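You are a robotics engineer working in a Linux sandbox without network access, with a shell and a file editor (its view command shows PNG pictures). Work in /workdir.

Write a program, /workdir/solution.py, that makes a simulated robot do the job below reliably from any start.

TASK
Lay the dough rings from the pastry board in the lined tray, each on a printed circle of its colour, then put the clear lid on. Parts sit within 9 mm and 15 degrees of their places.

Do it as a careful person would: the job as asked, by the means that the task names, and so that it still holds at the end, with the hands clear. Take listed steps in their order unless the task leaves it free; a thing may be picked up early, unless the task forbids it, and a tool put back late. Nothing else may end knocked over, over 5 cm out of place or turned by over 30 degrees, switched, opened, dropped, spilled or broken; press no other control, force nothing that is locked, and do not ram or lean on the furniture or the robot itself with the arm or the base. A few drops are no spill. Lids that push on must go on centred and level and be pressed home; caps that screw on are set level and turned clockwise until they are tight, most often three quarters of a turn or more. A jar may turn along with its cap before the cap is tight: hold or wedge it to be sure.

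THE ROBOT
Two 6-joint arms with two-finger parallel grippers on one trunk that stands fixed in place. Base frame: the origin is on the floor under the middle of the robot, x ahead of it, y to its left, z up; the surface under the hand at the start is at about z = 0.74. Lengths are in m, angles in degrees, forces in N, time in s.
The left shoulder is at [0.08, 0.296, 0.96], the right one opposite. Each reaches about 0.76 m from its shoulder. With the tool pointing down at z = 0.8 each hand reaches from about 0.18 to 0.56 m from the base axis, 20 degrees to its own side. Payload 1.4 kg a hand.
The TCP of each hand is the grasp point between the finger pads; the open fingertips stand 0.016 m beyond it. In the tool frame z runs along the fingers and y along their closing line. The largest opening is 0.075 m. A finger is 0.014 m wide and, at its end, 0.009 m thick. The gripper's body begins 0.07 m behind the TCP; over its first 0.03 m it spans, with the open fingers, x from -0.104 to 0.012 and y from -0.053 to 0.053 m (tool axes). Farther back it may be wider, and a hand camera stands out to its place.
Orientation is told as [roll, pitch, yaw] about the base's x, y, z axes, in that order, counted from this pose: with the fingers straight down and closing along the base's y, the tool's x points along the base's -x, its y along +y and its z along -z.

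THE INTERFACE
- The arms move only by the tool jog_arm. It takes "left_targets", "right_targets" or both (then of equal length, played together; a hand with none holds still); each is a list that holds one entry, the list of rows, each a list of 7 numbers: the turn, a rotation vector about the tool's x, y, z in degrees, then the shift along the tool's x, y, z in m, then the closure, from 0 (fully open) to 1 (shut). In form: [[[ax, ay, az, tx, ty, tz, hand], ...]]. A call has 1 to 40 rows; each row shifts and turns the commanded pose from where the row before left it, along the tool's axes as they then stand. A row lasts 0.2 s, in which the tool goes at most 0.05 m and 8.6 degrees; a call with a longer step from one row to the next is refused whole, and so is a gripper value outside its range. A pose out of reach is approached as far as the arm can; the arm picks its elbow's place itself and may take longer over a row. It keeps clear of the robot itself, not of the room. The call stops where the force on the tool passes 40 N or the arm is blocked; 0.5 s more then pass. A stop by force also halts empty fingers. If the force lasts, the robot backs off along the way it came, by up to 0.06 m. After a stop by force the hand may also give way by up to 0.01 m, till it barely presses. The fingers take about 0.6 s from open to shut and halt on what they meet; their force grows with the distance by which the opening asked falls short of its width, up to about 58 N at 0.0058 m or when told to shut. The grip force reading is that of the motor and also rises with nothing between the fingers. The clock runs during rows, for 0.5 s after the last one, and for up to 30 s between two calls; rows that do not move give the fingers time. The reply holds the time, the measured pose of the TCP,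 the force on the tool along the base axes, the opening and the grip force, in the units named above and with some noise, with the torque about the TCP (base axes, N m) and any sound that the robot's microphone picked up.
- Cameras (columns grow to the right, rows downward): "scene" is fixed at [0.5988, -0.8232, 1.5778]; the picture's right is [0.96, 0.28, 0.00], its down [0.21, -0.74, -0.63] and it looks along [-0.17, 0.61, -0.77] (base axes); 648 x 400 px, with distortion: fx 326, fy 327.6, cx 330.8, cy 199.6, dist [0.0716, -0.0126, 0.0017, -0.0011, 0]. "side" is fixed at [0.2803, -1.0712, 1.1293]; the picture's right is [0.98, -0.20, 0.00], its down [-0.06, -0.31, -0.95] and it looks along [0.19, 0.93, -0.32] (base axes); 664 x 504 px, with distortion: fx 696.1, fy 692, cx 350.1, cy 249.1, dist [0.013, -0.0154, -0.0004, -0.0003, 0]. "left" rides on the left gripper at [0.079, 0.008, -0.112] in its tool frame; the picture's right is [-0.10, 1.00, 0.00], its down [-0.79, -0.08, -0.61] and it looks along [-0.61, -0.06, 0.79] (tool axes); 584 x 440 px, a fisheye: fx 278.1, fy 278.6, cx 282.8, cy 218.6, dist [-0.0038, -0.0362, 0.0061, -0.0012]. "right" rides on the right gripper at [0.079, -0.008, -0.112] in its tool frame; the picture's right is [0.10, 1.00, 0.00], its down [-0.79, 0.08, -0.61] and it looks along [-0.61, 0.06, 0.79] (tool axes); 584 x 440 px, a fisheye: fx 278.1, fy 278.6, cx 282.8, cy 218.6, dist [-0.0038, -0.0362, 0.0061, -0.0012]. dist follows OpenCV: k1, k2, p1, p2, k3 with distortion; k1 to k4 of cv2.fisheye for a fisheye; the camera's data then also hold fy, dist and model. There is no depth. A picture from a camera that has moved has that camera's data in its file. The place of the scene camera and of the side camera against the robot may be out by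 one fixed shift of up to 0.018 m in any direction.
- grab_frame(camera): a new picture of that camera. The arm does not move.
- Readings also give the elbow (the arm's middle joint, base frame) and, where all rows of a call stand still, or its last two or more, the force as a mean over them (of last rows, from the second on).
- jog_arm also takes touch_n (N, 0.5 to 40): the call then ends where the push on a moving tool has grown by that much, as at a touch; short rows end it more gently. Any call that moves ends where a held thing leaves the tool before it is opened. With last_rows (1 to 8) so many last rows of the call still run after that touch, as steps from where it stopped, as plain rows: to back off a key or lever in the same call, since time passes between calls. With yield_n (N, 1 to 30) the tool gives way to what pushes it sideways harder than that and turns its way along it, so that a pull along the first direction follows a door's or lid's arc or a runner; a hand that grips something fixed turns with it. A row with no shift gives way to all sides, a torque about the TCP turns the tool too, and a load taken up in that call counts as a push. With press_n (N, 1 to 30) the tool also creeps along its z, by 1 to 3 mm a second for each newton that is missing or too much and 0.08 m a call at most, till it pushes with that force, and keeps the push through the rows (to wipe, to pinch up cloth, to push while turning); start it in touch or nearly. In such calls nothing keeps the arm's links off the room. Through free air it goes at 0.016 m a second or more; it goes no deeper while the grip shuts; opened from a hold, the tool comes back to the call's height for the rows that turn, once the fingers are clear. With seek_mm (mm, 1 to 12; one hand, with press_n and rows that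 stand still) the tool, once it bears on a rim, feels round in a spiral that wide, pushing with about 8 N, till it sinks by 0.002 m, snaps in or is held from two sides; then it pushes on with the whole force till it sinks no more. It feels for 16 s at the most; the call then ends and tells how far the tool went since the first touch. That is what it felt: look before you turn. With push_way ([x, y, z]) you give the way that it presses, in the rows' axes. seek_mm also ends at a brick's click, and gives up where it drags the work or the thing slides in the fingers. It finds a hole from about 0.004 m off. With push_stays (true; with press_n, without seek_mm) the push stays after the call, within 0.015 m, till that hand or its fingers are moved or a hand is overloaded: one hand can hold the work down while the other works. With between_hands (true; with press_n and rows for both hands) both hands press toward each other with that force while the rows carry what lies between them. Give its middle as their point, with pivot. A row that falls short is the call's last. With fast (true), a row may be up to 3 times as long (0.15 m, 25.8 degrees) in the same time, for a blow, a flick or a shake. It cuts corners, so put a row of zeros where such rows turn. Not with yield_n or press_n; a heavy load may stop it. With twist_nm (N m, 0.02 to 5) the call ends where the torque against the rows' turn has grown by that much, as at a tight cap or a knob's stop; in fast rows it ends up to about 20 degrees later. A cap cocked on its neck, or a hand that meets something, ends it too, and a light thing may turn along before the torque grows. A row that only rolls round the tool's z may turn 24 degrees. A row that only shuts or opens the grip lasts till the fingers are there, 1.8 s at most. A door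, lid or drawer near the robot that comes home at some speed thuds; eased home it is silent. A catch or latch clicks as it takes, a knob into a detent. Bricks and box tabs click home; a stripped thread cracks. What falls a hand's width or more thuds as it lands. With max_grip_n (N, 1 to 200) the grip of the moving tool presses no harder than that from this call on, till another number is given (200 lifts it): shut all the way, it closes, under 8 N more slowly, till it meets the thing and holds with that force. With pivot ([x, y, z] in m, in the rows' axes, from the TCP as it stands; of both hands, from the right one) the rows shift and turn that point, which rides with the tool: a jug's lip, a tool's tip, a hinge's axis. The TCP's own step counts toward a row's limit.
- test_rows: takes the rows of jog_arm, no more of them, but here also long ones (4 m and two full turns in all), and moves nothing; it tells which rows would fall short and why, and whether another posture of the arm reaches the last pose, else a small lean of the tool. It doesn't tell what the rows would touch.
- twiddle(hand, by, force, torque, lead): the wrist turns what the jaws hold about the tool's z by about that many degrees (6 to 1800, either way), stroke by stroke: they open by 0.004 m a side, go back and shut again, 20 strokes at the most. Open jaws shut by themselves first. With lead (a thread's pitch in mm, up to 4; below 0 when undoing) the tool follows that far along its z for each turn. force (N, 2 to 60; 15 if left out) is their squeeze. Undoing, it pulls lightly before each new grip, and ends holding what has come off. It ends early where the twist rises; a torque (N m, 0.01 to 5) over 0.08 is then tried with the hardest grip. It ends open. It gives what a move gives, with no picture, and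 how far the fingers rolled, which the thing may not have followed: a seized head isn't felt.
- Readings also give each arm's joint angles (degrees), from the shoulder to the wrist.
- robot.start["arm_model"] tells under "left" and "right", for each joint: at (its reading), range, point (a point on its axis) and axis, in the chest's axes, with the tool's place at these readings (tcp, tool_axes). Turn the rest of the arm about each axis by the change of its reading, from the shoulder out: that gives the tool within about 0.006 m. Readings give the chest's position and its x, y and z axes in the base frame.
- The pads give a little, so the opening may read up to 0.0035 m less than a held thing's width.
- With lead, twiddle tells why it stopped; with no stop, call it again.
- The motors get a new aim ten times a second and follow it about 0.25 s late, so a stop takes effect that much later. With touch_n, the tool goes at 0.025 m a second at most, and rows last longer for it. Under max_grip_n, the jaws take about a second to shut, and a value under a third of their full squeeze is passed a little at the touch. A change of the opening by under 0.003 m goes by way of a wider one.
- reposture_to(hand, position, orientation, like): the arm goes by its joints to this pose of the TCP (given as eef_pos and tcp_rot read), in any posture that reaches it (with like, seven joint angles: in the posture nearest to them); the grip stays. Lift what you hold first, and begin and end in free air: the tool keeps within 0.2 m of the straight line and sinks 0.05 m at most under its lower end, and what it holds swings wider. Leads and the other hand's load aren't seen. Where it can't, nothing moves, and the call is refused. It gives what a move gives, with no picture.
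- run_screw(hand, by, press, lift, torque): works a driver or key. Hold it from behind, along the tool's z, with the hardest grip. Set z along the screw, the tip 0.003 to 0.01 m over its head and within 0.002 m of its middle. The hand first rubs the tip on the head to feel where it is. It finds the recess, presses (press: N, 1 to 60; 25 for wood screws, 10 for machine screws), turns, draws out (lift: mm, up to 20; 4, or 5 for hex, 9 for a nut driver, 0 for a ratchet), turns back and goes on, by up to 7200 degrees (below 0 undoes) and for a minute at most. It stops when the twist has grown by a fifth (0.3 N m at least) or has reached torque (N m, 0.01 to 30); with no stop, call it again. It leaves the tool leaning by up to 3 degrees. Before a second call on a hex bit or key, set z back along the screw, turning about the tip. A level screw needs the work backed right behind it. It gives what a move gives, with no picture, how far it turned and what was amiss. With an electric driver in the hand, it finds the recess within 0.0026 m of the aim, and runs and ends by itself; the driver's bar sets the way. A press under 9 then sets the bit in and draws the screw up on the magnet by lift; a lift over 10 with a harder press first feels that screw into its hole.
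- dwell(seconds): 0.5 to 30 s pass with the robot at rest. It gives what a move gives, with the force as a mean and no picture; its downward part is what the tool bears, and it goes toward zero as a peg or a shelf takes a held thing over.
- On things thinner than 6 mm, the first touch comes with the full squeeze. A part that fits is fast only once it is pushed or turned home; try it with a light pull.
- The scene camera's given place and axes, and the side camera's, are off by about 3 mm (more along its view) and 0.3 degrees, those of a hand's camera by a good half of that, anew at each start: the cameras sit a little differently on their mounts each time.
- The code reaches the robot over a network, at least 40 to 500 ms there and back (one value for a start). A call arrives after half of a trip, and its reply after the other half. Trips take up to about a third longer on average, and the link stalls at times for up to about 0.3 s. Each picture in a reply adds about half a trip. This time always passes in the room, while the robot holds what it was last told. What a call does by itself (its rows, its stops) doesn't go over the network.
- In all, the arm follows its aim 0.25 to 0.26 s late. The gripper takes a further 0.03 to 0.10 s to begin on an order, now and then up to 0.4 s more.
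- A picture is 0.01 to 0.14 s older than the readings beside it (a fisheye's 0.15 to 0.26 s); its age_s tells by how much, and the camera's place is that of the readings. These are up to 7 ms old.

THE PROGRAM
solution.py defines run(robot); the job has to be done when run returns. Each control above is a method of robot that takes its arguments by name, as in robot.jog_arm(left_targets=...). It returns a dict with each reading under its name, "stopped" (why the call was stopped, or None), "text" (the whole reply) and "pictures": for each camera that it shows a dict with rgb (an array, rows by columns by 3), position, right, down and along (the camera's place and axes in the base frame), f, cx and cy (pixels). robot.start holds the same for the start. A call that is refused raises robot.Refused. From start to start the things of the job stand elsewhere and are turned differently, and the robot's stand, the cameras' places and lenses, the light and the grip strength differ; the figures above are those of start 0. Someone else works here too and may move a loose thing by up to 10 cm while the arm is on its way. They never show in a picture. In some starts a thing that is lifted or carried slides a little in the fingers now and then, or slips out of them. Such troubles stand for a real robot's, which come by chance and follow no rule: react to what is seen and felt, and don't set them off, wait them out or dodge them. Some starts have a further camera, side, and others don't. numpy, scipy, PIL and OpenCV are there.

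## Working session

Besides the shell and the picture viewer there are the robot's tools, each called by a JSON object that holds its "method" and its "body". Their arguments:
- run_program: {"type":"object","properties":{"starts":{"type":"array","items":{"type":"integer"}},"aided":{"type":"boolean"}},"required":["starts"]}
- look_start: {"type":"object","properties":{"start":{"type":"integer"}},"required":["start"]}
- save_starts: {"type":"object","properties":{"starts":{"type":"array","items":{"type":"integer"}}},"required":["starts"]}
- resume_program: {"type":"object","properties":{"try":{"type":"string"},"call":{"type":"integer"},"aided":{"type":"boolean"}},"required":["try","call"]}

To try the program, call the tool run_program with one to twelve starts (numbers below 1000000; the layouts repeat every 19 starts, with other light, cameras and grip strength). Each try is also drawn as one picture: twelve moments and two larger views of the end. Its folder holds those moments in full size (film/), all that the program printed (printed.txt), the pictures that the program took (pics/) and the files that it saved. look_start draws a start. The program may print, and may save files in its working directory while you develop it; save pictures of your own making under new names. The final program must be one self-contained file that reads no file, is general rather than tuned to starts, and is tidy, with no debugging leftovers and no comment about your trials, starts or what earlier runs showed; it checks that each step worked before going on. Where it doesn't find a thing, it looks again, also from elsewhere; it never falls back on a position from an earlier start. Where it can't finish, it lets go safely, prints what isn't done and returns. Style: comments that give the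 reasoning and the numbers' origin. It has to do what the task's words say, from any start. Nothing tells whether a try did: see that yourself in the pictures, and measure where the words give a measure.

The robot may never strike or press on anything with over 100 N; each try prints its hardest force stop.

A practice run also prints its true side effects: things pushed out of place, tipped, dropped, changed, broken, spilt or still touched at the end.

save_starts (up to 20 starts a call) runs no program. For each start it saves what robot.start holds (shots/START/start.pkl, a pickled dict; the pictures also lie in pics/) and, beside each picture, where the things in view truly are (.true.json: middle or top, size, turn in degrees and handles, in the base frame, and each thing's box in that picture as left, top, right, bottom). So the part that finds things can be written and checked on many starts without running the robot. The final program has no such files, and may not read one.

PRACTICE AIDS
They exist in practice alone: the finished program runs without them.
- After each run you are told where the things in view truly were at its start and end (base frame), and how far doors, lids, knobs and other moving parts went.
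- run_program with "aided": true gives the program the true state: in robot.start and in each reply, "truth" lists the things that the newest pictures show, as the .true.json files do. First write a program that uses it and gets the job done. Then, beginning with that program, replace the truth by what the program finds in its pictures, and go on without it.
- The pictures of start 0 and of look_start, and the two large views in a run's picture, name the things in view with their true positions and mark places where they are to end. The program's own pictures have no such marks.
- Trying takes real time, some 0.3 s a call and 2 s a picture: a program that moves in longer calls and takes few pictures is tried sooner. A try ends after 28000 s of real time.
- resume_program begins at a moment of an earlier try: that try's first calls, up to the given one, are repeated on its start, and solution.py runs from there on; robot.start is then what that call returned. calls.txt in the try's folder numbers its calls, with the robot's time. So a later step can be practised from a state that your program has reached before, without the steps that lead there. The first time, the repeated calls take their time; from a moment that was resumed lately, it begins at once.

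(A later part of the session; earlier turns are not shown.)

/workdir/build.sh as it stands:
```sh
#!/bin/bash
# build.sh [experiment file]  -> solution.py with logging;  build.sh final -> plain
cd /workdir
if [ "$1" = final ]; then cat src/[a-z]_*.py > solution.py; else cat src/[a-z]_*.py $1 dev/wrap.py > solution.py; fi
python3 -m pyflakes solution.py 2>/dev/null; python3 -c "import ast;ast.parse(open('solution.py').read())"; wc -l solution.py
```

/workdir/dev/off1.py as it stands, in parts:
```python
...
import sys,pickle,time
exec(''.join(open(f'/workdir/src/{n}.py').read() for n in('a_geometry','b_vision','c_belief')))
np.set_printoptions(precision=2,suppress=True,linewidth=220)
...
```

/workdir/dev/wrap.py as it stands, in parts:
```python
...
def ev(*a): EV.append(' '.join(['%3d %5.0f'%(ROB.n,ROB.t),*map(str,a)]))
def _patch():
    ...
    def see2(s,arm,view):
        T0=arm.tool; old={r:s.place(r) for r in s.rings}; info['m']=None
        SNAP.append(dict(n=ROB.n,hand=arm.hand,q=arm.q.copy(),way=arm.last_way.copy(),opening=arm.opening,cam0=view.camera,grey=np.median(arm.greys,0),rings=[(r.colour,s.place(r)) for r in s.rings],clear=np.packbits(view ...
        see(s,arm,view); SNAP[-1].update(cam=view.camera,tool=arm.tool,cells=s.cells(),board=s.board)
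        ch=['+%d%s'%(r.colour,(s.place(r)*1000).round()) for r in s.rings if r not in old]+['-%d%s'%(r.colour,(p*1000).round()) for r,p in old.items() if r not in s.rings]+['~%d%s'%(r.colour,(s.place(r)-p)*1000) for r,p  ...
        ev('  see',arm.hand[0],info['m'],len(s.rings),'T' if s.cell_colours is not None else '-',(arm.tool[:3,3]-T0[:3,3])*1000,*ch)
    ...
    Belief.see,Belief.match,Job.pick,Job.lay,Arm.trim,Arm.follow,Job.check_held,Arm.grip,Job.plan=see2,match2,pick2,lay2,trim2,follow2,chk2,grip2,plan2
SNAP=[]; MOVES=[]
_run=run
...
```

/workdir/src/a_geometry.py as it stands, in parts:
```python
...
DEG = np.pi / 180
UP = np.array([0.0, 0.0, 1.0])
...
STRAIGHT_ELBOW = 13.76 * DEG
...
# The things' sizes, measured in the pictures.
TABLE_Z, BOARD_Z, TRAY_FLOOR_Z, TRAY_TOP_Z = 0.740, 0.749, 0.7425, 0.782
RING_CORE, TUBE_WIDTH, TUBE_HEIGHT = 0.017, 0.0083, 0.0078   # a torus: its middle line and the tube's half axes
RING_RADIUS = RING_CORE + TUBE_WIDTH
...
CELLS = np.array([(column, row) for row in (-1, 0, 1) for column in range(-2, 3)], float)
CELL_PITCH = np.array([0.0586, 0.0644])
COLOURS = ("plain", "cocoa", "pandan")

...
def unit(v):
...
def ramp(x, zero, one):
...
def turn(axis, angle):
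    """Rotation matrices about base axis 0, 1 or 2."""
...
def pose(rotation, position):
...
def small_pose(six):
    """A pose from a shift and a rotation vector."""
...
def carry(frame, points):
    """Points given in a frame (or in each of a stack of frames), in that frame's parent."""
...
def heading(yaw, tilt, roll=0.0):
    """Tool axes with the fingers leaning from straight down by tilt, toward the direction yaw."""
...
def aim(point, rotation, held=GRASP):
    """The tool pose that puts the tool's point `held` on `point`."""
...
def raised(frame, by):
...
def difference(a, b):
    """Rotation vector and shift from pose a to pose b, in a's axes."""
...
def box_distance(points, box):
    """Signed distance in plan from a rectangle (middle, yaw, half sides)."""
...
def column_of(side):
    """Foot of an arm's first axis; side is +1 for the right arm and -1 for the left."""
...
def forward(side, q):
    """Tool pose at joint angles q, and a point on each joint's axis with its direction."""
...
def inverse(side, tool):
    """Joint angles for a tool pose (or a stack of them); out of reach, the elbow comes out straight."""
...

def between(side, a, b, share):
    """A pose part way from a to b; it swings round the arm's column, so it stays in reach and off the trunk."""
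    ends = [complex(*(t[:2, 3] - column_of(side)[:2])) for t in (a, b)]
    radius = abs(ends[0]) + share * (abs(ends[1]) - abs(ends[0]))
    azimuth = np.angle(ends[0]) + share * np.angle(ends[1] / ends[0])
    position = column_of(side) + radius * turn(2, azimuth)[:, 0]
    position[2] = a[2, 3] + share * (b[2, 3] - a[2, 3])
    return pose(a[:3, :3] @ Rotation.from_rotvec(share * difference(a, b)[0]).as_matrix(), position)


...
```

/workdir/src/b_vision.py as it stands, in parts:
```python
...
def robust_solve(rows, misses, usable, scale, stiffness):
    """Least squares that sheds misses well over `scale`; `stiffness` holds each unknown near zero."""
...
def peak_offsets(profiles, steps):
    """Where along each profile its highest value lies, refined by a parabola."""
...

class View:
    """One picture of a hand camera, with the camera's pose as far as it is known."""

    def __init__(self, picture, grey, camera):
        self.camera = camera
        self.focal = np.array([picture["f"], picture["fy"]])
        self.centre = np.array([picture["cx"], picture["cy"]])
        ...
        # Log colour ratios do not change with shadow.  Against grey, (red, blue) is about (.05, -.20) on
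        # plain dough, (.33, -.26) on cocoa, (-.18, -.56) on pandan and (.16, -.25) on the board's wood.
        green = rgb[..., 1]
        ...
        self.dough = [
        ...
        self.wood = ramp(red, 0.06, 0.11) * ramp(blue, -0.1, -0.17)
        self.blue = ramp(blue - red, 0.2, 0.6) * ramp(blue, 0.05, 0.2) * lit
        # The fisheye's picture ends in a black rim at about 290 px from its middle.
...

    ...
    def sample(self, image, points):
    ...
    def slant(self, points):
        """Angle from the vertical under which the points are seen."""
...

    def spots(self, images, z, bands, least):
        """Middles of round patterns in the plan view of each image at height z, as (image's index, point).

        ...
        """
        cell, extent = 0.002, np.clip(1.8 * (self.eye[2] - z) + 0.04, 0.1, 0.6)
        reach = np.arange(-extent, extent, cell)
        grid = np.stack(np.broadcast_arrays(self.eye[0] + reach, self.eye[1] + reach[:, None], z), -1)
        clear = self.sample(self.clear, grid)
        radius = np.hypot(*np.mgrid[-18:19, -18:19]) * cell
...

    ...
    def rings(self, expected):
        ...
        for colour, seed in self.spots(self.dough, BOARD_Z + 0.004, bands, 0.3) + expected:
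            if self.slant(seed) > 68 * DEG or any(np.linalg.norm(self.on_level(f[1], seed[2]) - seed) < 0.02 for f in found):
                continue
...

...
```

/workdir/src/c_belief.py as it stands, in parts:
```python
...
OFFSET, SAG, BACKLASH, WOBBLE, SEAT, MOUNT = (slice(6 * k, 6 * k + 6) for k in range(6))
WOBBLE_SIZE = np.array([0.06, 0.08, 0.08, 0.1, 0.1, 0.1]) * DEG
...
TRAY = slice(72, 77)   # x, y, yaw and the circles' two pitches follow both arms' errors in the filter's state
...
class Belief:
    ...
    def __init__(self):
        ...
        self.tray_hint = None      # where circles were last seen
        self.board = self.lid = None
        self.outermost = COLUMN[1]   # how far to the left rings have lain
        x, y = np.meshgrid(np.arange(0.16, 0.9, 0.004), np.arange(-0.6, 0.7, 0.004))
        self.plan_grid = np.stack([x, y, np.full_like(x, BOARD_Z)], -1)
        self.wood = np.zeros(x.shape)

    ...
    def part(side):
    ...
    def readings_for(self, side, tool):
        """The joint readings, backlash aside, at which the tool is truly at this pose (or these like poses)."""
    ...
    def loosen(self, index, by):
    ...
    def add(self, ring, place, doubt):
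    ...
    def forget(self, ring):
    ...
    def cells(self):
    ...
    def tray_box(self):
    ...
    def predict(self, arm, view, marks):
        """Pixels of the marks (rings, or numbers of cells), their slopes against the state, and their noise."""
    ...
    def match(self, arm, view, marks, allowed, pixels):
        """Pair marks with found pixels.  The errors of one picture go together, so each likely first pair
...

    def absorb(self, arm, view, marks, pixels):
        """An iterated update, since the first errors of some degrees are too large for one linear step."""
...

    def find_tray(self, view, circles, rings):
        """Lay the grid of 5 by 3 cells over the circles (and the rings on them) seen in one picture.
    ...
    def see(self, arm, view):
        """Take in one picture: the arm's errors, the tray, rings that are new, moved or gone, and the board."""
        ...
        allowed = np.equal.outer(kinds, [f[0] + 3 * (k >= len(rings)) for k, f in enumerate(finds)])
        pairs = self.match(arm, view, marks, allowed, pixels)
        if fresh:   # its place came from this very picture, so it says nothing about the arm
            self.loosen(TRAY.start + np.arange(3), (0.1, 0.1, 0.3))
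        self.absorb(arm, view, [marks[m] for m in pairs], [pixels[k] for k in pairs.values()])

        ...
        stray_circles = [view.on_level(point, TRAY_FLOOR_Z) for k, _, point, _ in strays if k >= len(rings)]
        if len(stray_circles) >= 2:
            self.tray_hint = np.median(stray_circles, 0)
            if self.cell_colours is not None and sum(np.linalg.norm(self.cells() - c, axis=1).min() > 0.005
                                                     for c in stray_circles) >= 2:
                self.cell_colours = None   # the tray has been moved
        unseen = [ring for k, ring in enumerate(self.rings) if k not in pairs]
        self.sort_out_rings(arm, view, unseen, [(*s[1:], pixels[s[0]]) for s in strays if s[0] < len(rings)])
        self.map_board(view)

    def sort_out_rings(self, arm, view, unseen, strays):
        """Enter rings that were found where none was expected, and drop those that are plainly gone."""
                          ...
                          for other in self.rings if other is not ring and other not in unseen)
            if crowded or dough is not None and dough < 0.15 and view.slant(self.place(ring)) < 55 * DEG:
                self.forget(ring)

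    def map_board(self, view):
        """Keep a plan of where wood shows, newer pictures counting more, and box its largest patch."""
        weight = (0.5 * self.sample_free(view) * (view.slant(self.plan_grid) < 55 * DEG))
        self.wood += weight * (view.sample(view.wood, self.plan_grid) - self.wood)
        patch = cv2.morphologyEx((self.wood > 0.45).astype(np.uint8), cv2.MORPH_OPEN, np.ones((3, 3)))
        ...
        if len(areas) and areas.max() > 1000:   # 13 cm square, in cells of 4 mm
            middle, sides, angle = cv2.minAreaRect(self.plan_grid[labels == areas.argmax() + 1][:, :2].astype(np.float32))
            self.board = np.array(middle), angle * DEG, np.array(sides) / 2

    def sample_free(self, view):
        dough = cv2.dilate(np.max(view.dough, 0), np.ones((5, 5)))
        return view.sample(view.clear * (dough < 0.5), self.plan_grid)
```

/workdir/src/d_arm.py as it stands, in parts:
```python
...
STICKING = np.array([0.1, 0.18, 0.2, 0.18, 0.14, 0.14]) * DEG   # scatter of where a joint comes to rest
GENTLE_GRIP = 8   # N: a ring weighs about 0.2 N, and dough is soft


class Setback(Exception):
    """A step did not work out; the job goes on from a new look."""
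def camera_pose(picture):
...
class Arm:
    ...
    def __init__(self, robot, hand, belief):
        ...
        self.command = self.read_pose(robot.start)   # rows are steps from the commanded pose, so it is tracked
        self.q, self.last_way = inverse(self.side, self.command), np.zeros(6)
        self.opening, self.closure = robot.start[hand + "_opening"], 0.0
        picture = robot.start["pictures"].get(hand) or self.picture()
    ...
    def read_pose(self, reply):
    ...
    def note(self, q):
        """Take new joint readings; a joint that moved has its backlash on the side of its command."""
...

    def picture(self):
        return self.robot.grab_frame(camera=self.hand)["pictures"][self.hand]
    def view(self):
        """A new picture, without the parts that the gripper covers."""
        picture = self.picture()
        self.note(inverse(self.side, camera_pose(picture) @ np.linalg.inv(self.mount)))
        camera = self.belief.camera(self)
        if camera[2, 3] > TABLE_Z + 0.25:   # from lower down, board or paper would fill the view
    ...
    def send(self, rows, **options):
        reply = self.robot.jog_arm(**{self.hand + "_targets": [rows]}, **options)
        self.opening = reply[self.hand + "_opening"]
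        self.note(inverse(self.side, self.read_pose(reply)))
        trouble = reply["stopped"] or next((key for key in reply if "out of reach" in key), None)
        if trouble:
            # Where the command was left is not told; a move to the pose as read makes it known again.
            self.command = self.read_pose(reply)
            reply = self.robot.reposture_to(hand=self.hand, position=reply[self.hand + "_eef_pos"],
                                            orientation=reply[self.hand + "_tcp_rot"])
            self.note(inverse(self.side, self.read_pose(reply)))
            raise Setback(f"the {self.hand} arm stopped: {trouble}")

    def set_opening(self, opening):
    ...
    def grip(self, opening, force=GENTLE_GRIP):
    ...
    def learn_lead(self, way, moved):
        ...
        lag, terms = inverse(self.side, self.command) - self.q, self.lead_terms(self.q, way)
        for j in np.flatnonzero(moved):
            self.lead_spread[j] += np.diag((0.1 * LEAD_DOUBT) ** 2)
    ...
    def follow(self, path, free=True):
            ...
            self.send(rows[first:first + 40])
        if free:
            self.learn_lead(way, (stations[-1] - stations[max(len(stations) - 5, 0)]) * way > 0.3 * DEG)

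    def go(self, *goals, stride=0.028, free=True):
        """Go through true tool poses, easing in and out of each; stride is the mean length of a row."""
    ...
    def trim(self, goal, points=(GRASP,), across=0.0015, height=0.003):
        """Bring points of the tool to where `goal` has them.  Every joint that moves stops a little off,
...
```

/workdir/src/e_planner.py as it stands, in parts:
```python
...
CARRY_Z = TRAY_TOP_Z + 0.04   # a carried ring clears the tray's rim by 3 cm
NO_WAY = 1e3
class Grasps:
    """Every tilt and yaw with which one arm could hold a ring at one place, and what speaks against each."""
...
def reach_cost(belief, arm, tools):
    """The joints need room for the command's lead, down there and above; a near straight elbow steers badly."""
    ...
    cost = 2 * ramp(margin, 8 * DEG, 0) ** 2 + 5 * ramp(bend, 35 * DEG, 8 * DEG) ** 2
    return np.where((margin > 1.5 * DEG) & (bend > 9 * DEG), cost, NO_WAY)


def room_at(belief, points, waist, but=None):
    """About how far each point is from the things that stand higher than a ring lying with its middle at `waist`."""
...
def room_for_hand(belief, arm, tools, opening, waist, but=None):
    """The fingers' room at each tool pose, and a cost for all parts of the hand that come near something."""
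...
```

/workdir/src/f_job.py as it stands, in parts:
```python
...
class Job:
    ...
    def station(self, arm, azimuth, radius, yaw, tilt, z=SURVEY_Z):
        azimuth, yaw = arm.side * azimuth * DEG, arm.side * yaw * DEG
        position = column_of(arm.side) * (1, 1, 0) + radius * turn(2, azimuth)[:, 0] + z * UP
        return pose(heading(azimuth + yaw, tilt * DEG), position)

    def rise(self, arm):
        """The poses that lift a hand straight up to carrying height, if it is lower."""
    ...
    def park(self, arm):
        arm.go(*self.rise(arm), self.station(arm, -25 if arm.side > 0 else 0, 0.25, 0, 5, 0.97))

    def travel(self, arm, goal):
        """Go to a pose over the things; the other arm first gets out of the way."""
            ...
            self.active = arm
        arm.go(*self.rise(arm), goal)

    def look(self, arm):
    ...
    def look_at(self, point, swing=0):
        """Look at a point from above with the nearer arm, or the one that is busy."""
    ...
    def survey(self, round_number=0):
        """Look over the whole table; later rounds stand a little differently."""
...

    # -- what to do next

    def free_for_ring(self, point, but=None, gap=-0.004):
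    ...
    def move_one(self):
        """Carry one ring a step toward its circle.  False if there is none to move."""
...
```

```bash
cd /workdir; python3 - <<'E'
def sub(f,a,b):
    p=f'/workdir/src/{f}.py'; s=open(p).read(); assert s.count(a)==1,(f,a,s.count(a)); open(p,'w').write(s.replace(a,b))
sub('a_geometry','0.740, 0.749, 0.7425, 0.782','0.740, 0.749, 0.744, 0.782')
sub('a_geometry','CELL_PITCH = np.array([0.0586, 0.0644])\n','''CELL_PITCH = np.array([0.0587, 0.0643])
LID_HALF, LID_CORNER, LID_RIM = np.array([0.1793, 0.129]), 0.034, 0.0125
LID_LIP = 0.0095                         # from the underside of its lips up to the middle of its rim
HANDLE_HALF, HANDLE_TOP = np.array([0.0342, 0.0096]), 0.0245
''')
sub('a_geometry','''def between(side''','''def joints_near(side, tool, q):
    """Joint angles for a read pose, close to q: near a straight elbow the pose alone tells them badly."""
    for _ in range(2):
        now, points, axes = forward(side, q)
        rotation, shift = (now[:3, :3] @ v for v in difference(now, tool))
        # Weights: the pose is read to 0.04 degrees and 0.15 mm, q is good to 0.3 degrees.
        slopes = np.c_[axes / (0.04 * DEG), np.cross(axes, now[:3, 3] - points) / 0.00015]
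        miss = np.r_[rotation / (0.04 * DEG), shift / 0.00015]
        q = q + np.linalg.solve(slopes @ slopes.T + np.eye(6) / (0.3 * DEG) ** 2, slopes @ miss)
    return q


def between(side''')
sub('b_vision','self.blue = ramp(blue - red, 0.2, 0.6) * ramp(blue, 0.05, 0.2) * lit','self.blue = ramp(blue - red, 0.25, 0.65) * ramp(blue, 0.05, 0.25) * ramp(red, 0, -0.2) * lit')
sub('b_vision','''(-.18, -.56) on pandan and (.16, -.25) on the board's wood.''','''(-.18, -.56) on pandan, (.16, -.25) on the board's wood
        # and (-.5, .4) on the lid's rim.''')
sub('b_vision','''            if self.slant(seed) > 68 * DEG or any(''','''            limit = 80 * DEG if np.linalg.norm(seed - self.eye) < 0.25 else 68 * DEG
            if self.slant(seed) > limit or any(''')
sub('b_vision','''    def spots(self''','''    def plan_grid(self, z, cell):
        """Points at height z over what the camera sees steeply enough."""
        extent = np.clip(1.8 * (self.eye[2] - z) + 0.04, 0.1, 0.6)
        reach = np.arange(-extent, extent, cell)
        return np.stack(np.broadcast_arrays(self.eye[0] + reach, self.eye[1] + reach[:, None], z), -1)

    def spots(self''')
sub('b_vision','''        cell, extent = 0.002, np.clip(1.8 * (self.eye[2] - z) + 0.04, 0.1, 0.6)
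        reach = np.arange(-extent, extent, cell)
        grid = np.stack(np.broadcast_arrays(self.eye[0] + reach, self.eye[1] + reach[:, None], z), -1)
''','''        cell = 0.002
        grid = self.plan_grid(z, cell)
''')
sub('b_vision','''class View:''','''def rounded_rectangle(half, corner, count):
    """Points round a rectangle with rounded corners, `count` on each side, and their outward normals."""
    points, normals = [], []
    for quarter in turn(2, np.arange(4) * np.pi / 2):
        inner = np.r_[np.abs(half @ quarter[:2, :2]) - corner, 0]
        for along, angle in [(a, 0) for a in np.linspace(-1, 1, count)] + [(1, 30 * DEG), (1, 60 * DEG)]:
            normals.append(quarter @ turn(2, angle)[:, 0])
            points.append(quarter @ (inner * (1, along, 0)) + corner * normals[-1])
    return np.array(points), np.array(normals)


def lid_edges():
    """The edges of the lid's blue parts (rim outside and inside, handle) in its own axes:
    points, normals away from the blue, and the heights of each edge's foot and top."""
    parts = ((LID_HALF, LID_CORNER, 21, 1, -0.0007, 0.0007), (LID_HALF - LID_RIM, LID_CORNER - LID_RIM, 21, -1, -0.0007, 0.0007),
             (HANDLE_HALF, 0.004, 5, 1, 0.005, HANDLE_TOP))
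    edges = []
    for half, corner, count, sign, foot, top in parts:
        points, normals = rounded_rectangle(half, corner, count)
        edges.append((points, sign * normals, np.tile((foot, top), (len(points), 1))))
    return [np.concatenate(column) for column in zip(*edges)]


class View:''')
open('/workdir/src/b_vision.py','a').write('''    def spot_lid(self, z):
        """The pose at which a lid at height z best covers the blue in the picture, or None."""
        cell = 0.004
        grid = self.plan_grid(z, cell)
        blue = self.sample(self.blue * self.clear, grid)
        around = np.stack(np.mgrid[-60:61, -60:61][::-1], -1) * cell
        best = 0.3, None
        for yaw in np.arange(-90, 90, 3) * DEG:
            edge = box_distance(around, (0, yaw, LID_HALF - LID_CORNER)) - LID_CORNER
            parts = ((np.abs(edge + LID_RIM / 2) < 0.005, 0.8), (box_distance(around, (0, yaw, HANDLE_HALF)) < 0, 0.2),
                     ((edge < -0.035) & (edge > -0.09), -1))
            score = cv2.filter2D(blue, -1, sum(weight * part / part.sum() for part, weight in parts),
                                 borderType=cv2.BORDER_CONSTANT)
            if score.max() > best[0]:
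                best = score.max(), pose(turn(2, yaw), grid.reshape(-1, 3)[score.argmax()])
        return best[1]

    def fit_lid(self, lid, doubt):
        """Fit the lid's edges near a pose that may be off by `doubt` (shift and turn, in the lid's axes).
        Gives the pose, or None if the edges in view don't agree with it."""
        points, normals, heights = lid_edges()
        guess = lid
        for span in (0.012, 0.009, 0.005, 0.004, 0.004):
            eye = carry(np.linalg.inv(lid), self.eye)
            # An edge that faces the camera shows its foot, one that faces away its top.
            at = points + np.where(((eye - points) * normals).sum(1) > 0, *heights.T)[:, None] * UP
            steps = np.linspace(-span, span, 41)
            probes = carry(lid, at[:, None] + normals[:, None] * steps[:, None])
            fall = cv2.GaussianBlur(-np.gradient(self.sample(self.blue, probes), axis=1), (9, 1), 1.5)
            in_view = self.sample(self.clear, probes).min(1) > 0.5
            usable = in_view & (fall.max(1) > 0.06)
            # What an edge's picture measures is the shift across both the edge and the line of sight.
            across = unit(np.cross(np.cross(UP, normals), at - eye))
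            misses = peak_offsets(fall, steps) * (across * normals).sum(1)
            rotation, shift = difference(guess, lid)
            rows, so_far = np.c_[across, np.cross(at, across)], np.r_[shift, rotation]
            # Neighbouring points err together, so each counts as no better than 2 mm against the doubt.
            step, agree = robust_solve(rows, misses + rows @ so_far, usable, 0.0004 + span / 8, (0.002 / np.array(doubt)) ** 2)
            lid = guess @ small_pose(step)
        if agree.sum() < max(40, 0.5 * in_view.sum()) or (np.abs(normals[agree, :2]) > 0.8).sum(0).min() < 4:
            return None
        return lid

''')
# belief
sub('c_belief','''        self.board = self.lid = None
''','''        self.lost_at = None        # where a ring last went missing
        self.board = None
''')
sub('c_belief','self.plan_grid = np.stack','self.table_grid = np.stack')
sub('c_belief','''        weight = (0.5 * self.sample_free(view) * (view.slant(self.plan_grid) < 55 * DEG))
        self.wood += weight * (view.sample(view.wood, self.plan_grid) - self.wood)''','''        bare = view.clear * (cv2.dilate(np.max(view.dough, 0), np.ones((5, 5))) < 0.5)
        weight = 0.5 * view.sample(bare, self.table_grid) * (view.slant(self.table_grid) < 55 * DEG)
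        self.wood += weight * (view.sample(view.wood, self.table_grid) - self.wood)''')
sub('c_belief','cv2.minAreaRect(self.plan_grid[','cv2.minAreaRect(self.table_grid[')
sub('c_belief','''
    def sample_free(self, view):
        dough = cv2.dilate(np.max(view.dough, 0), np.ones((5, 5)))
        return view.sample(view.clear * (dough < 0.5), self.plan_grid)
''','')
sub('c_belief','''        pairs = self.match(arm, view, marks, allowed, pixels)
''','''        # Now and then a joint gives more than the model says, so pairing allows for three times the wobble.
        wobble, usual = np.arange(len(self.state))[self.part(arm.side)][WOBBLE], self.spread.copy()
        self.loosen(wobble, 3 * WOBBLE_SIZE)
        pairs = self.match(arm, view, marks, allowed, pixels)
        paired, paired_pixels = [marks[m] for m in pairs], pixels[list(pairs.values())]
        self.spread = usual
        if self.surprise(arm, view, paired, paired_pixels) > 20 + 3 * len(pairs):
            self.loosen(wobble, 3 * WOBBLE_SIZE)
''')
sub('c_belief','self.absorb(arm, view, [marks[m] for m in pairs], [pixels[k] for k in pairs.values()])','self.absorb(arm, view, paired, paired_pixels)')
sub('c_belief','''    def absorb(''','''    def surprise(self, arm, view, marks, pixels):
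        """The squared Mahalanobis distance of the found pixels from the expected ones."""
        if not marks:
            return 0
        expected, rows, noise = self.predict(arm, view, marks)
        miss = (pixels - expected).ravel()
        return miss @ np.linalg.solve(rows @ self.spread @ rows.T + np.diag(noise**2), miss)

    def absorb(''')
sub('c_belief','''        if len(stray_circles) >= 2:
            self.tray_hint = np.median(stray_circles, 0)
            if self.cell_colours is not None and sum(np.linalg.norm(self.cells() - c, axis=1).min() > 0.005
                                                     for c in stray_circles) >= 2:
                self.cell_colours = None   # the tray has been moved
        unseen = [ring for k, ring in enumerate(self.rings) if k not in pairs]
        self.sort_out_rings(arm, view, unseen, [(*s[1:], pixels[s[0]]) for s in strays if s[0] < len(rings)])
        self.map_board(view)
''','''        unseen = {ring: self.place(ring) for k, ring in enumerate(self.rings) if k not in pairs}
        self.sort_out_rings(arm, view, list(unseen), [(*s[1:], pixels[s[0]]) for s in strays if s[0] < len(rings)])
        if self.cell_colours is not None:
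            # Circles where there should be none, or several laid rings gone at once: the tray has been moved.
            stray_circles = [c for c in stray_circles if np.linalg.norm(self.cells() - c, axis=1).min() > 0.007]
            gone = [p for ring, p in unseen.items() if box_distance(p, self.tray_box()) < 0
                    and (ring not in self.rings or np.linalg.norm(self.place(ring) - p) > 0.007)]
            if len(stray_circles) >= 2 or len(gone) >= 3:
                self.cell_colours, self.tray_hint = None, self.cells().mean(0)
        if len(stray_circles) >= 5:
            self.tray_hint = np.median(stray_circles, 0)
        self.map_board(view)
''')
sub('c_belief','''< 55 * DEG:
                self.forget(ring)''','''< 55 * DEG:
                self.lost_at = self.place(ring)
                self.forget(ring)''')
# arm
sub('d_arm','''        self.q, self.last_way = inverse(self.side, self.command), np.zeros(6)
''','''        self.command_known = False
        self.q, self.last_way = inverse(self.side, self.command), np.zeros(6)
''')
sub('d_arm','''    def picture(self):''','''    def read(self, reply):
        self.opening = reply[self.hand + "_opening"]
        joints = np.delete(reply[self.hand + "_joint angles"], 2) * DEG
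        self.note(joints_near(self.side, self.read_pose(reply), joints))

    def fix_command(self):
        """After a stop the command is only roughly known; a move by the joints to that pose makes it exact."""
        if self.command_known:
            return
        angles = Rotation.from_matrix(self.command[:3, :3] @ heading(0, 0)).as_euler("xyz", degrees=True)
        try:
            self.read(self.robot.reposture_to(hand=self.hand, position=self.command[:3, 3].tolist(), orientation=angles.tolist()))
            self.command_known = True
        except self.robot.Refused:
            pass   # too near something; it is tried again before the next journey

    def picture(self):''')
sub('d_arm','''        picture = self.picture()
        self.note(inverse(self.side, camera_pose(picture) @ np.linalg.inv(self.mount)))
''','''        for _ in range(4):   # a picture is older than its pose, so the arm has to be at rest
            before, picture = forward(self.side, self.q)[0], self.picture()
            tool = camera_pose(picture) @ np.linalg.inv(self.mount)
            self.note(joints_near(self.side, tool, self.q))
            rotation, shift = difference(before, tool)
            if np.linalg.norm(shift) < 0.002 and np.linalg.norm(rotation) < 0.4 * DEG:
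                break
            self.read(self.robot.dwell(seconds=0.5))
''')
sub('d_arm','''        self.opening = reply[self.hand + "_opening"]
        self.note(inverse(self.side, self.read_pose(reply)))
        trouble''','''        self.read(reply)
        trouble''')
sub('d_arm','''            # Where the command was left is not told; a move to the pose as read makes it known again.
            self.command = self.read_pose(reply)
            reply = self.robot.reposture_to(hand=self.hand, position=reply[self.hand + "_eef_pos"],
                                            orientation=reply[self.hand + "_tcp_rot"])
            self.note(inverse(self.side, self.read_pose(reply)))
''','''            self.command, self.command_known = self.read_pose(reply), False
''')
sub('d_arm','''        for j in np.flatnonzero(moved):''','''        if self.q[2] < STRAIGHT_ELBOW + 25 * DEG:   # there the command's share of each joint is uncertain
            moved = moved & (1, 0, 0, 0, 1, 1)
        for j in np.flatnonzero(moved):''')
sub('d_arm','''        if free:
''','''        if free and self.command_known:
''')
sub('e_planner','''    return np.where((margin > 1.5 * DEG) & (bend > 9 * DEG), cost, NO_WAY)''','''    cost += 3 * ramp(low[..., 0], 50 * DEG, 65 * DEG) ** 2   # across the trunk
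    return np.where((margin > 1.5 * DEG) & (bend > 9 * DEG) & (low[..., 0] < 65 * DEG), cost, NO_WAY)''')
sub('f_job','''        position = column_of(arm.side) * (1, 1, 0) + radius * turn(2, azimuth)[:, 0] + z * UP
        return pose(heading(azimuth + yaw, tilt * DEG), position)
''','''        while True:   # drawn in until the elbow is well bent
            position = column_of(arm.side) * (1, 1, 0) + radius * turn(2, azimuth)[:, 0] + z * UP
            tool, radius = pose(heading(azimuth + yaw, tilt * DEG), position), radius - 0.01
            if inverse(arm.side, tool)[2] > STRAIGHT_ELBOW + 28 * DEG:
                return tool
''')
sub('f_job','''        arm.go(*self.rise(arm), self.station(arm, -25 if arm.side > 0 else 0, 0.25, 0, 5, 0.97))''','''        """High and close to its own column, where the other arm can pass."""
        arm.go(*self.rise(arm), self.station(arm, -30 if arm.side > 0 else 0, 0.27, 0, 25, 1.13), stride=0.035)''')
sub('f_job','''        arm.go(*self.rise(arm), goal)
''','''        if not arm.command_known:
            arm.go(*self.rise(arm), arm.tool if not self.rise(arm) else self.rise(arm)[0])
            arm.fix_command()
        arm.go(*self.rise(arm), goal)
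''')
sub('f_job','''    def travel(self''','''    def travel(self''')
sub('e_planner','''def room_at(''','''def way_to_draw(belief, arm, ring):
    """How an arm can draw a ring nearer that lies too far out for a grasp: (cost, first pose, last pose) or None.

    Rolled a quarter turn, the camera is beside the hand and no longer under it, so the hand can lie
    flatter and reaches 7 cm farther.  The shut fingertips then go into the ring's hole.
    """
    place = belief.place(ring)
    reach = place - column_of(arm.side)
    azimuth = np.arctan2(reach[1], reach[0])
    tilt, roll = np.meshgrid(np.arange(42, 65, 2) * DEG, np.array([-90, 90]) * DEG)
    rotations = heading(azimuth, tilt.ravel(), roll.ravel())
    tip = np.array([0, 0, 0.016])
    tools = aim(place + 0.006 * UP, rotations, tip)
    costs = reach_cost(belief, arm, tools) + room_for_hand(belief, arm, tools, 0, place[2] - 0.004, ring)[1]
    if costs.min() >= NO_WAY:
        return None
    first, ways = tools[costs.argmin()], []
    for angle, length in itertools.product(np.arange(-40, 41, 20) * DEG, np.arange(0.04, 0.17, 0.02)):
        track = -np.linspace(0.01, length, 8)[:, None] * turn(2, azimuth + angle)[:, 0]
        if room_at(belief, place + track - 0.004 * UP, place[2], ring).min() > RING_RADIUS + 0.008:
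            along = pose(np.tile(first[:3, :3], (len(track), 1, 1)), first[:3, 3] + track)
            cost = room_for_hand(belief, arm, along, 0, place[2] - 0.004, ring)[1].max() - costs.min()
            ways.append((max(cost, 0) + Grasps(belief, arm, place + track[-1], ring).cost.min() + 15 * length + 4 * angle**2, along[-1]))
    if not ways:
        return None
    cost, last = min(ways, key=lambda way: way[0])
    return costs.min() + cost, first, last


def room_at(''')
sub('f_job','''    # -- what to do next
''','''    def draw_nearer(self, ring):
        belief = self.belief
        ways = [(*way, arm) for arm in self.arms if (way := way_to_draw(belief, arm, ring))]
        if not ways:
            raise Setback("a ring lies out of reach")
        _, first, last, arm = min(ways, key=lambda way: way[0])
        planned = belief.place(ring)
        arm.set_opening(0)
        self.travel(arm, raised(first, CARRY_Z - planned[2]))
        for height in (0.03, 0.012):
            self.look(arm)
            if ring not in belief.rings or np.linalg.norm(belief.place(ring) - planned) > 0.01:
                raise Setback("a ring is not where it was")
            goal = pose(first[:3, :3], first[:3, 3] + belief.place(ring) - planned)
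            arm.go(raised(goal, height), stride=0.012)
        arm.trim(raised(goal, 0.012), [(0, 0, 0.016)], across=0.003, height=0.006)
        # The outstretched arm gives about 5 mm for a newton, so aiming 12 mm low presses lightly.
        arm.go(raised(goal, -0.012), stride=0.01, free=False)
        arm.go(raised(last, -0.012), stride=0.008, free=False)
        belief.forget(ring)
        belief.add(ring, planned + (last - first)[:3, 3], (0.008, 0.008, 0.001))
        arm.go(*self.rise(arm), stride=0.015)
        self.look(arm)

    # -- the lid

    def find_lid(self, near=None):
        """The lid's pose, on the table or on the tray.  It is sought near a place first, then all round."""
        arm = self.arms[0]
        stations = [self.station(arm, *s) for s in ((-20, 0.3, 10, 0), (-30, 0.42, 20, 8), (0, 0.36, 0, 3), (-45, 0.3, 25, 0))]
        for station in [None] * (near is not None) + stations:
            if station is None:
                view = self.look_at(near)
            else:
                self.travel(arm, station)
                view = self.look(arm)
            for z in (TABLE_Z + LID_LIP, TRAY_TOP_Z):
                lid = view.spot_lid(z)
                if lid is not None and (lid := view.fit_lid(lid, (0.02, 0.02, 0.02, 0.05, 0.05, 0.1))) is not None:
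                    return lid
        raise Setback("the lid was not found")

    def lid_seat(self, lid):
        """Where the lid belongs, turned whichever way round is nearer to how it lies."""
        middle, yaw, _ = self.belief.tray_box()
        seat = pose(turn(2, yaw), (*middle, TRAY_TOP_Z + 0.0015))
        return seat if seat[:3, 0] @ lid[:3, 0] > 0 else seat @ pose(turn(2, np.pi), 0)

    def carry_lid(self, lid):
        belief = self.belief
        handle = np.array([0, 0, 0.013])
        # The grasp, in the lid's axes: the jaws close across the handle, at a tilt that reaches both places.
        grasps = aim(handle, heading(np.array([0, np.pi])[:, None], np.arange(0, 37, 4) * DEG)).reshape(-1, 4, 4)
        costs = np.array([sum(reach_cost(belief, arm, at @ grasps) for at in (lid, self.lid_seat(lid)))
                          + 3 * grasps[:, 0, 2] ** 2 + (arm.side < 0) for arm in self.arms])
        if costs.min() >= NO_WAY:
            raise Setback("the lid lies out of reach")
        which, grasp = np.unravel_index(costs.argmin(), costs.shape)
        arm, grasp = self.arms[which], grasps[grasp]
        arm.set_opening(0.055)
        self.travel(arm, raised(lid @ grasp, 0.09))
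        for height in (0.03, 0.001):
            lid = self.look(arm).fit_lid(lid, (0.01, 0.01, 0.004, 0.015, 0.015, 0.05))
            if lid is None:
                raise Setback("the lid is not where it was")
            arm.go(raised(lid @ grasp, height), stride=0.012)
        arm.trim(lid @ grasp, across=0.002)
        arm.grip(0, LID_GRIP)
        if not 0.013 < arm.opening < 0.026:
            raise Setback(f"the jaws closed to {arm.opening:.3f} m, not on the lid's handle")

        def lid_in_hand(guess, doubt):
            """The lid's pose in tool axes, measured anew: it may sag or slide in the fingers."""
            before = arm.tool
            view = arm.view()
            belief.see(arm, view)
            seen = view.fit_lid(arm.tool @ guess, doubt)
            if seen is None:
                raise Setback("the lid is not as it should be in the hand")
            return np.linalg.inv(arm.tool) @ seen

        doubt = (0.005, 0.002, 0.003, 0.03, 0.08, 0.04)
        in_hand = lid_in_hand(np.linalg.inv(arm.tool) @ lid, doubt)
        over = LID_LIP + 0.035
        arm.go(raised(arm.tool, self.lid_seat(lid)[2, 3] + over - lid[2, 3]), stride=0.012)
        for height in (over, LID_LIP + 0.015, LID_LIP + 0.003):
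            in_hand = lid_in_hand(in_hand, doubt)
            if belief.cell_colours is None:
                raise Setback("the tray has moved")
            arm.go(raised(self.lid_seat(lid), height) @ np.linalg.inv(in_hand), stride=0.015)
        in_hand = lid_in_hand(in_hand, doubt)
        goal = self.lid_seat(lid) @ np.linalg.inv(in_hand)
        arm.trim(raised(goal, LID_LIP + 0.002), carry(in_hand, [(0.1, 0, 0), (-0.1, 0, 0)]), across=0.002, height=0.005)
        arm.go(raised(goal, -0.006), stride=0.006, free=False)
        arm.grip(0.05)
        arm.go(raised(arm.tool, 0.07), stride=0.015)

    # -- what to do next
''')
sub('d_arm','GENTLE_GRIP = 8   # N: a ring weighs about 0.2 N, and dough is soft\n','GENTLE_GRIP = 8   # N: a ring weighs about 0.2 N, and dough is soft\nLID_GRIP = 40     # N: enough to keep the wide lid from swinging about the jaws\n')
E
cat > dev/x1.py <<'E'
def run(robot):
    job=Job(robot); job.survey(); job.find_tray()
    B=job.belief; ev(B.board,B.state[TRAY]*1000)
    far=sorted(B.rings,key=lambda r:-min(np.linalg.norm((B.place(r)-column_of(s))[:2]) for s in(1,-1)))[0]
    try:
        p=B.place(far); ev('DRAW',p*1000); job.draw_nearer(far); ev('drawn',B.place(far)*1000 if far in B.rings else None)
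    except Setback as e: ev('SETBACK',e)
    for i in range(4):
        try: job.move_one()
        except Setback as e: ev('SETBACK',e)
    lid=job.find_lid(); ev('lid',lid[:3,3]*1000,Rotation.from_matrix(lid[:3,:3]).as_rotvec()/DEG)
    job.carry_lid(lid)
    lid=job.find_lid(B.cells().mean(0)); ev('lid',*[a*k for a,k in zip(difference(job.lid_seat(lid),lid),(1/DEG,1000))])
E
cat >> dev/wrap.py <<'E'
_fl=View.fit_lid
def _fl2(s,lid,doubt):
    r=_fl(s,lid,doubt); ev('  fitlid',*((r[:3,3]*1000,Rotation.from_matrix(r[:3,:3]).as_rotvec()/DEG,'change',difference(lid,r)[1]*1000,difference(lid,r)[0]/DEG) if r is not None else ('none',))); return r
View.fit_lid=_fl2
_wd=way_to_draw
def way_to_draw(b,arm,ring):
    r=_wd(b,arm,ring); ev('  way',arm.hand,*(('%.1f'%r[0],r[1][:3,3]*1000,r[2][:3,3]*1000,Rotation.from_matrix(r[1][:3,:3]).as_euler('ZYZ',degrees=True),b.readings_for(arm.side,r[1])/DEG) if r else ())); return r
E
sed -i "s/^SNAP=\[\]; MOVES=\[\]/SNAP=[]; MOVES=[]/; s/ch=\['+%d%s'/ch=['+%d%s'/; s/np.linalg.norm(s.place(r)-p)>.003\]/np.linalg.norm(s.place(r)-p)>.003 and len(SNAP)>11]/" dev/wrap.py
./build.sh dev/x1.py
```

```text
1521 solution.py
```

{"method": "run_program", "body": {"starts": [0,12]}}

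```text
start 0: the program ran to its end; ended at 249 s after 131 calls; force stops 0; side effects: none; picture: runs/009_start0/film.png
truly, at the start (base frame, m): lined tray middle [0.454, -0.203, 0.761], turned -90.0 degrees; plain dough ring middle [0.267, 0.255, 0.757], turned -88.0 degrees; plain dough ring middle [0.417, -0.009, 0.757], turned 1.0 degrees; plain dough ring middle [0.344, 0.304, 0.748], turned 10.0 degrees; plain dough ring middle [0.287, 0.079, 0.757], turned -136.0 degrees; plain dough ring middle [0.636, -0.022, 0.748], turned 149.0 degrees; cocoa dough ring middle [0.358, 0.223, 0.757], turned -2.0 degrees; cocoa dough ring middle [0.502, -0.013, 0.757], turned -143.0 degrees; cocoa dough ring middle [0.288, 0.151, 0.757], turned 157.0 degrees; cocoa dough ring middle [0.359, 0.078, 0.757], turned 132.0 degrees; cocoa dough ring middle [0.436, 0.176, 0.757], turned -47.0 degrees; pandan dough ring middle [0.287, 0.007, 0.757], turned -69.0 degrees; pandan dough ring middle [0.478, 0.31, 0.748], turned -128.0 degrees; pandan dough ring middle [0.688, 0.164, 0.748], turned 67.0 degrees; pandan dough ring middle [0.666, 0.252, 0.748], turned 47.0 degrees; pandan dough ring middle [0.431, 0.079, 0.757], turned 40.0 degrees
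truly, at the end (base frame, m): lined tray middle [0.454, -0.203, 0.761], turned -90.0 degrees; plain dough ring middle [0.267, 0.255, 0.757], turned -88.0 degrees; plain dough ring middle [0.417, -0.009, 0.757], turned 1.0 degrees; plain dough ring middle [0.344, 0.304, 0.748], turned 10.0 degrees; plain dough ring middle [0.287, 0.079, 0.757], turned -136.0 degrees; plain dough ring middle [0.636, -0.022, 0.748], turned 149.0 degrees; cocoa dough ring middle [0.393, -0.206, 0.752], turned -58.0 degrees; cocoa dough ring middle [0.571, -0.203, 0.752], turned -165.0 degrees; cocoa dough ring middle [0.287, 0.151, 0.757], turned 157.0 degrees; cocoa dough ring middle [0.514, -0.203, 0.752], turned 97.0 degrees; cocoa dough ring middle [0.453, -0.204, 0.752], turned -84.0 degrees; pandan dough ring middle [0.287, 0.008, 0.757], turned -69.0 degrees; pandan dough ring middle [0.478, 0.31, 0.748], turned -128.0 degrees; pandan dough ring middle [0.654, 0.17, 0.748], turned 69.0 degrees; pandan dough ring middle [0.666, 0.252, 0.748], turned 47.0 degrees; pandan dough ring middle [0.431, 0.079, 0.757], turned 40.0 degrees

start 12: the program ran to its end; ended at 269 s after 125 calls; force stops 0; side effects: prove lid is still touched; picture: runs/009_start12/film.png
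truly, at the start (base frame, m): lined tray middle [0.595, -0.208, 0.761], turned -91.0 degrees; plain dough ring middle [0.731, 0.246, 0.748], turned 158.0 degrees; plain dough ring middle [0.459, 0.007, 0.757], turned -161.0 degrees; plain dough ring middle [0.591, 0.336, 0.748], turned -137.0 degrees; plain dough ring middle [0.53, 0.243, 0.757], turned -94.0 degrees; plain dough ring middle [0.569, -0.012, 0.757], turned 83.0 degrees; cocoa dough ring middle [0.458, 0.223, 0.757], turned -2.0 degrees; cocoa dough ring middle [0.724, -0.011, 0.748], turned 132.0 degrees; cocoa dough ring middle [0.388, 0.151, 0.757], turned 157.0 degrees; cocoa dough ring middle [0.459, 0.078, 0.757], turned 132.0 degrees; cocoa dough ring middle [0.604, 0.223, 0.757], turned 174.0 degrees; pandan dough ring middle [0.387, 0.007, 0.757], turned -69.0 degrees; pandan dough ring middle [0.366, 0.345, 0.748], turned -153.0 degrees; pandan dough ring middle [0.363, 0.234, 0.757], turned -119.0 degrees; pandan dough ring middle [0.779, 0.102, 0.748], turned -73.0 degrees; pandan dough ring middle [0.531, 0.079, 0.757], turned 40.0 degrees
truly, at the end (base frame, m): lined tray middle [0.596, -0.182, 0.761], turned -84.0 degrees; plain dough ring middle [0.731, 0.246, 0.748], turned 158.0 degrees; plain dough ring middle [0.458, 0.007, 0.757], turned -161.0 degrees; plain dough ring middle [0.591, 0.336, 0.748], turned -137.0 degrees; plain dough ring middle [0.53, 0.243, 0.757], turned -94.0 degrees; plain dough ring middle [0.569, -0.012, 0.757], turned 83.0 degrees; cocoa dough ring middle [0.597, -0.183, 0.752], turned -29.0 degrees; cocoa dough ring middle [0.724, -0.011, 0.748], turned 132.0 degrees; cocoa dough ring middle [0.657, -0.177, 0.752], turned 99.0 degrees; cocoa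 dough ring middle [0.717, -0.171, 0.752], turned 92.0 degrees; cocoa dough ring middle [0.401, 0.086, 0.757], turned 149.0 degrees; pandan dough ring middle [0.386, 0.008, 0.757], turned -69.0 degrees; pandan dough ring middle [0.366, 0.345, 0.748], turned -153.0 degrees; pandan dough ring middle [0.363, 0.234, 0.757], turned -120.0 degrees; pandan dough ring middle [0.76, 0.109, 0.748], turned -72.0 degrees; pandan dough ring middle [0.53, 0.079, 0.757], turned 40.0 degrees
Traceback (most recent call last):
  File "solution.py", line 1508, in run
    try: _run(ROB)
         ~~~~^^^^^
  File "solution.py", line 1454, in run
    job.carry_lid(lid)
    ~~~~~~~~~~~~~^^^^^
  File "solution.py", line 1342, in carry_lid
    raise Setback("the tray has moved")
<run_path>.Setback: the tray has moved
```

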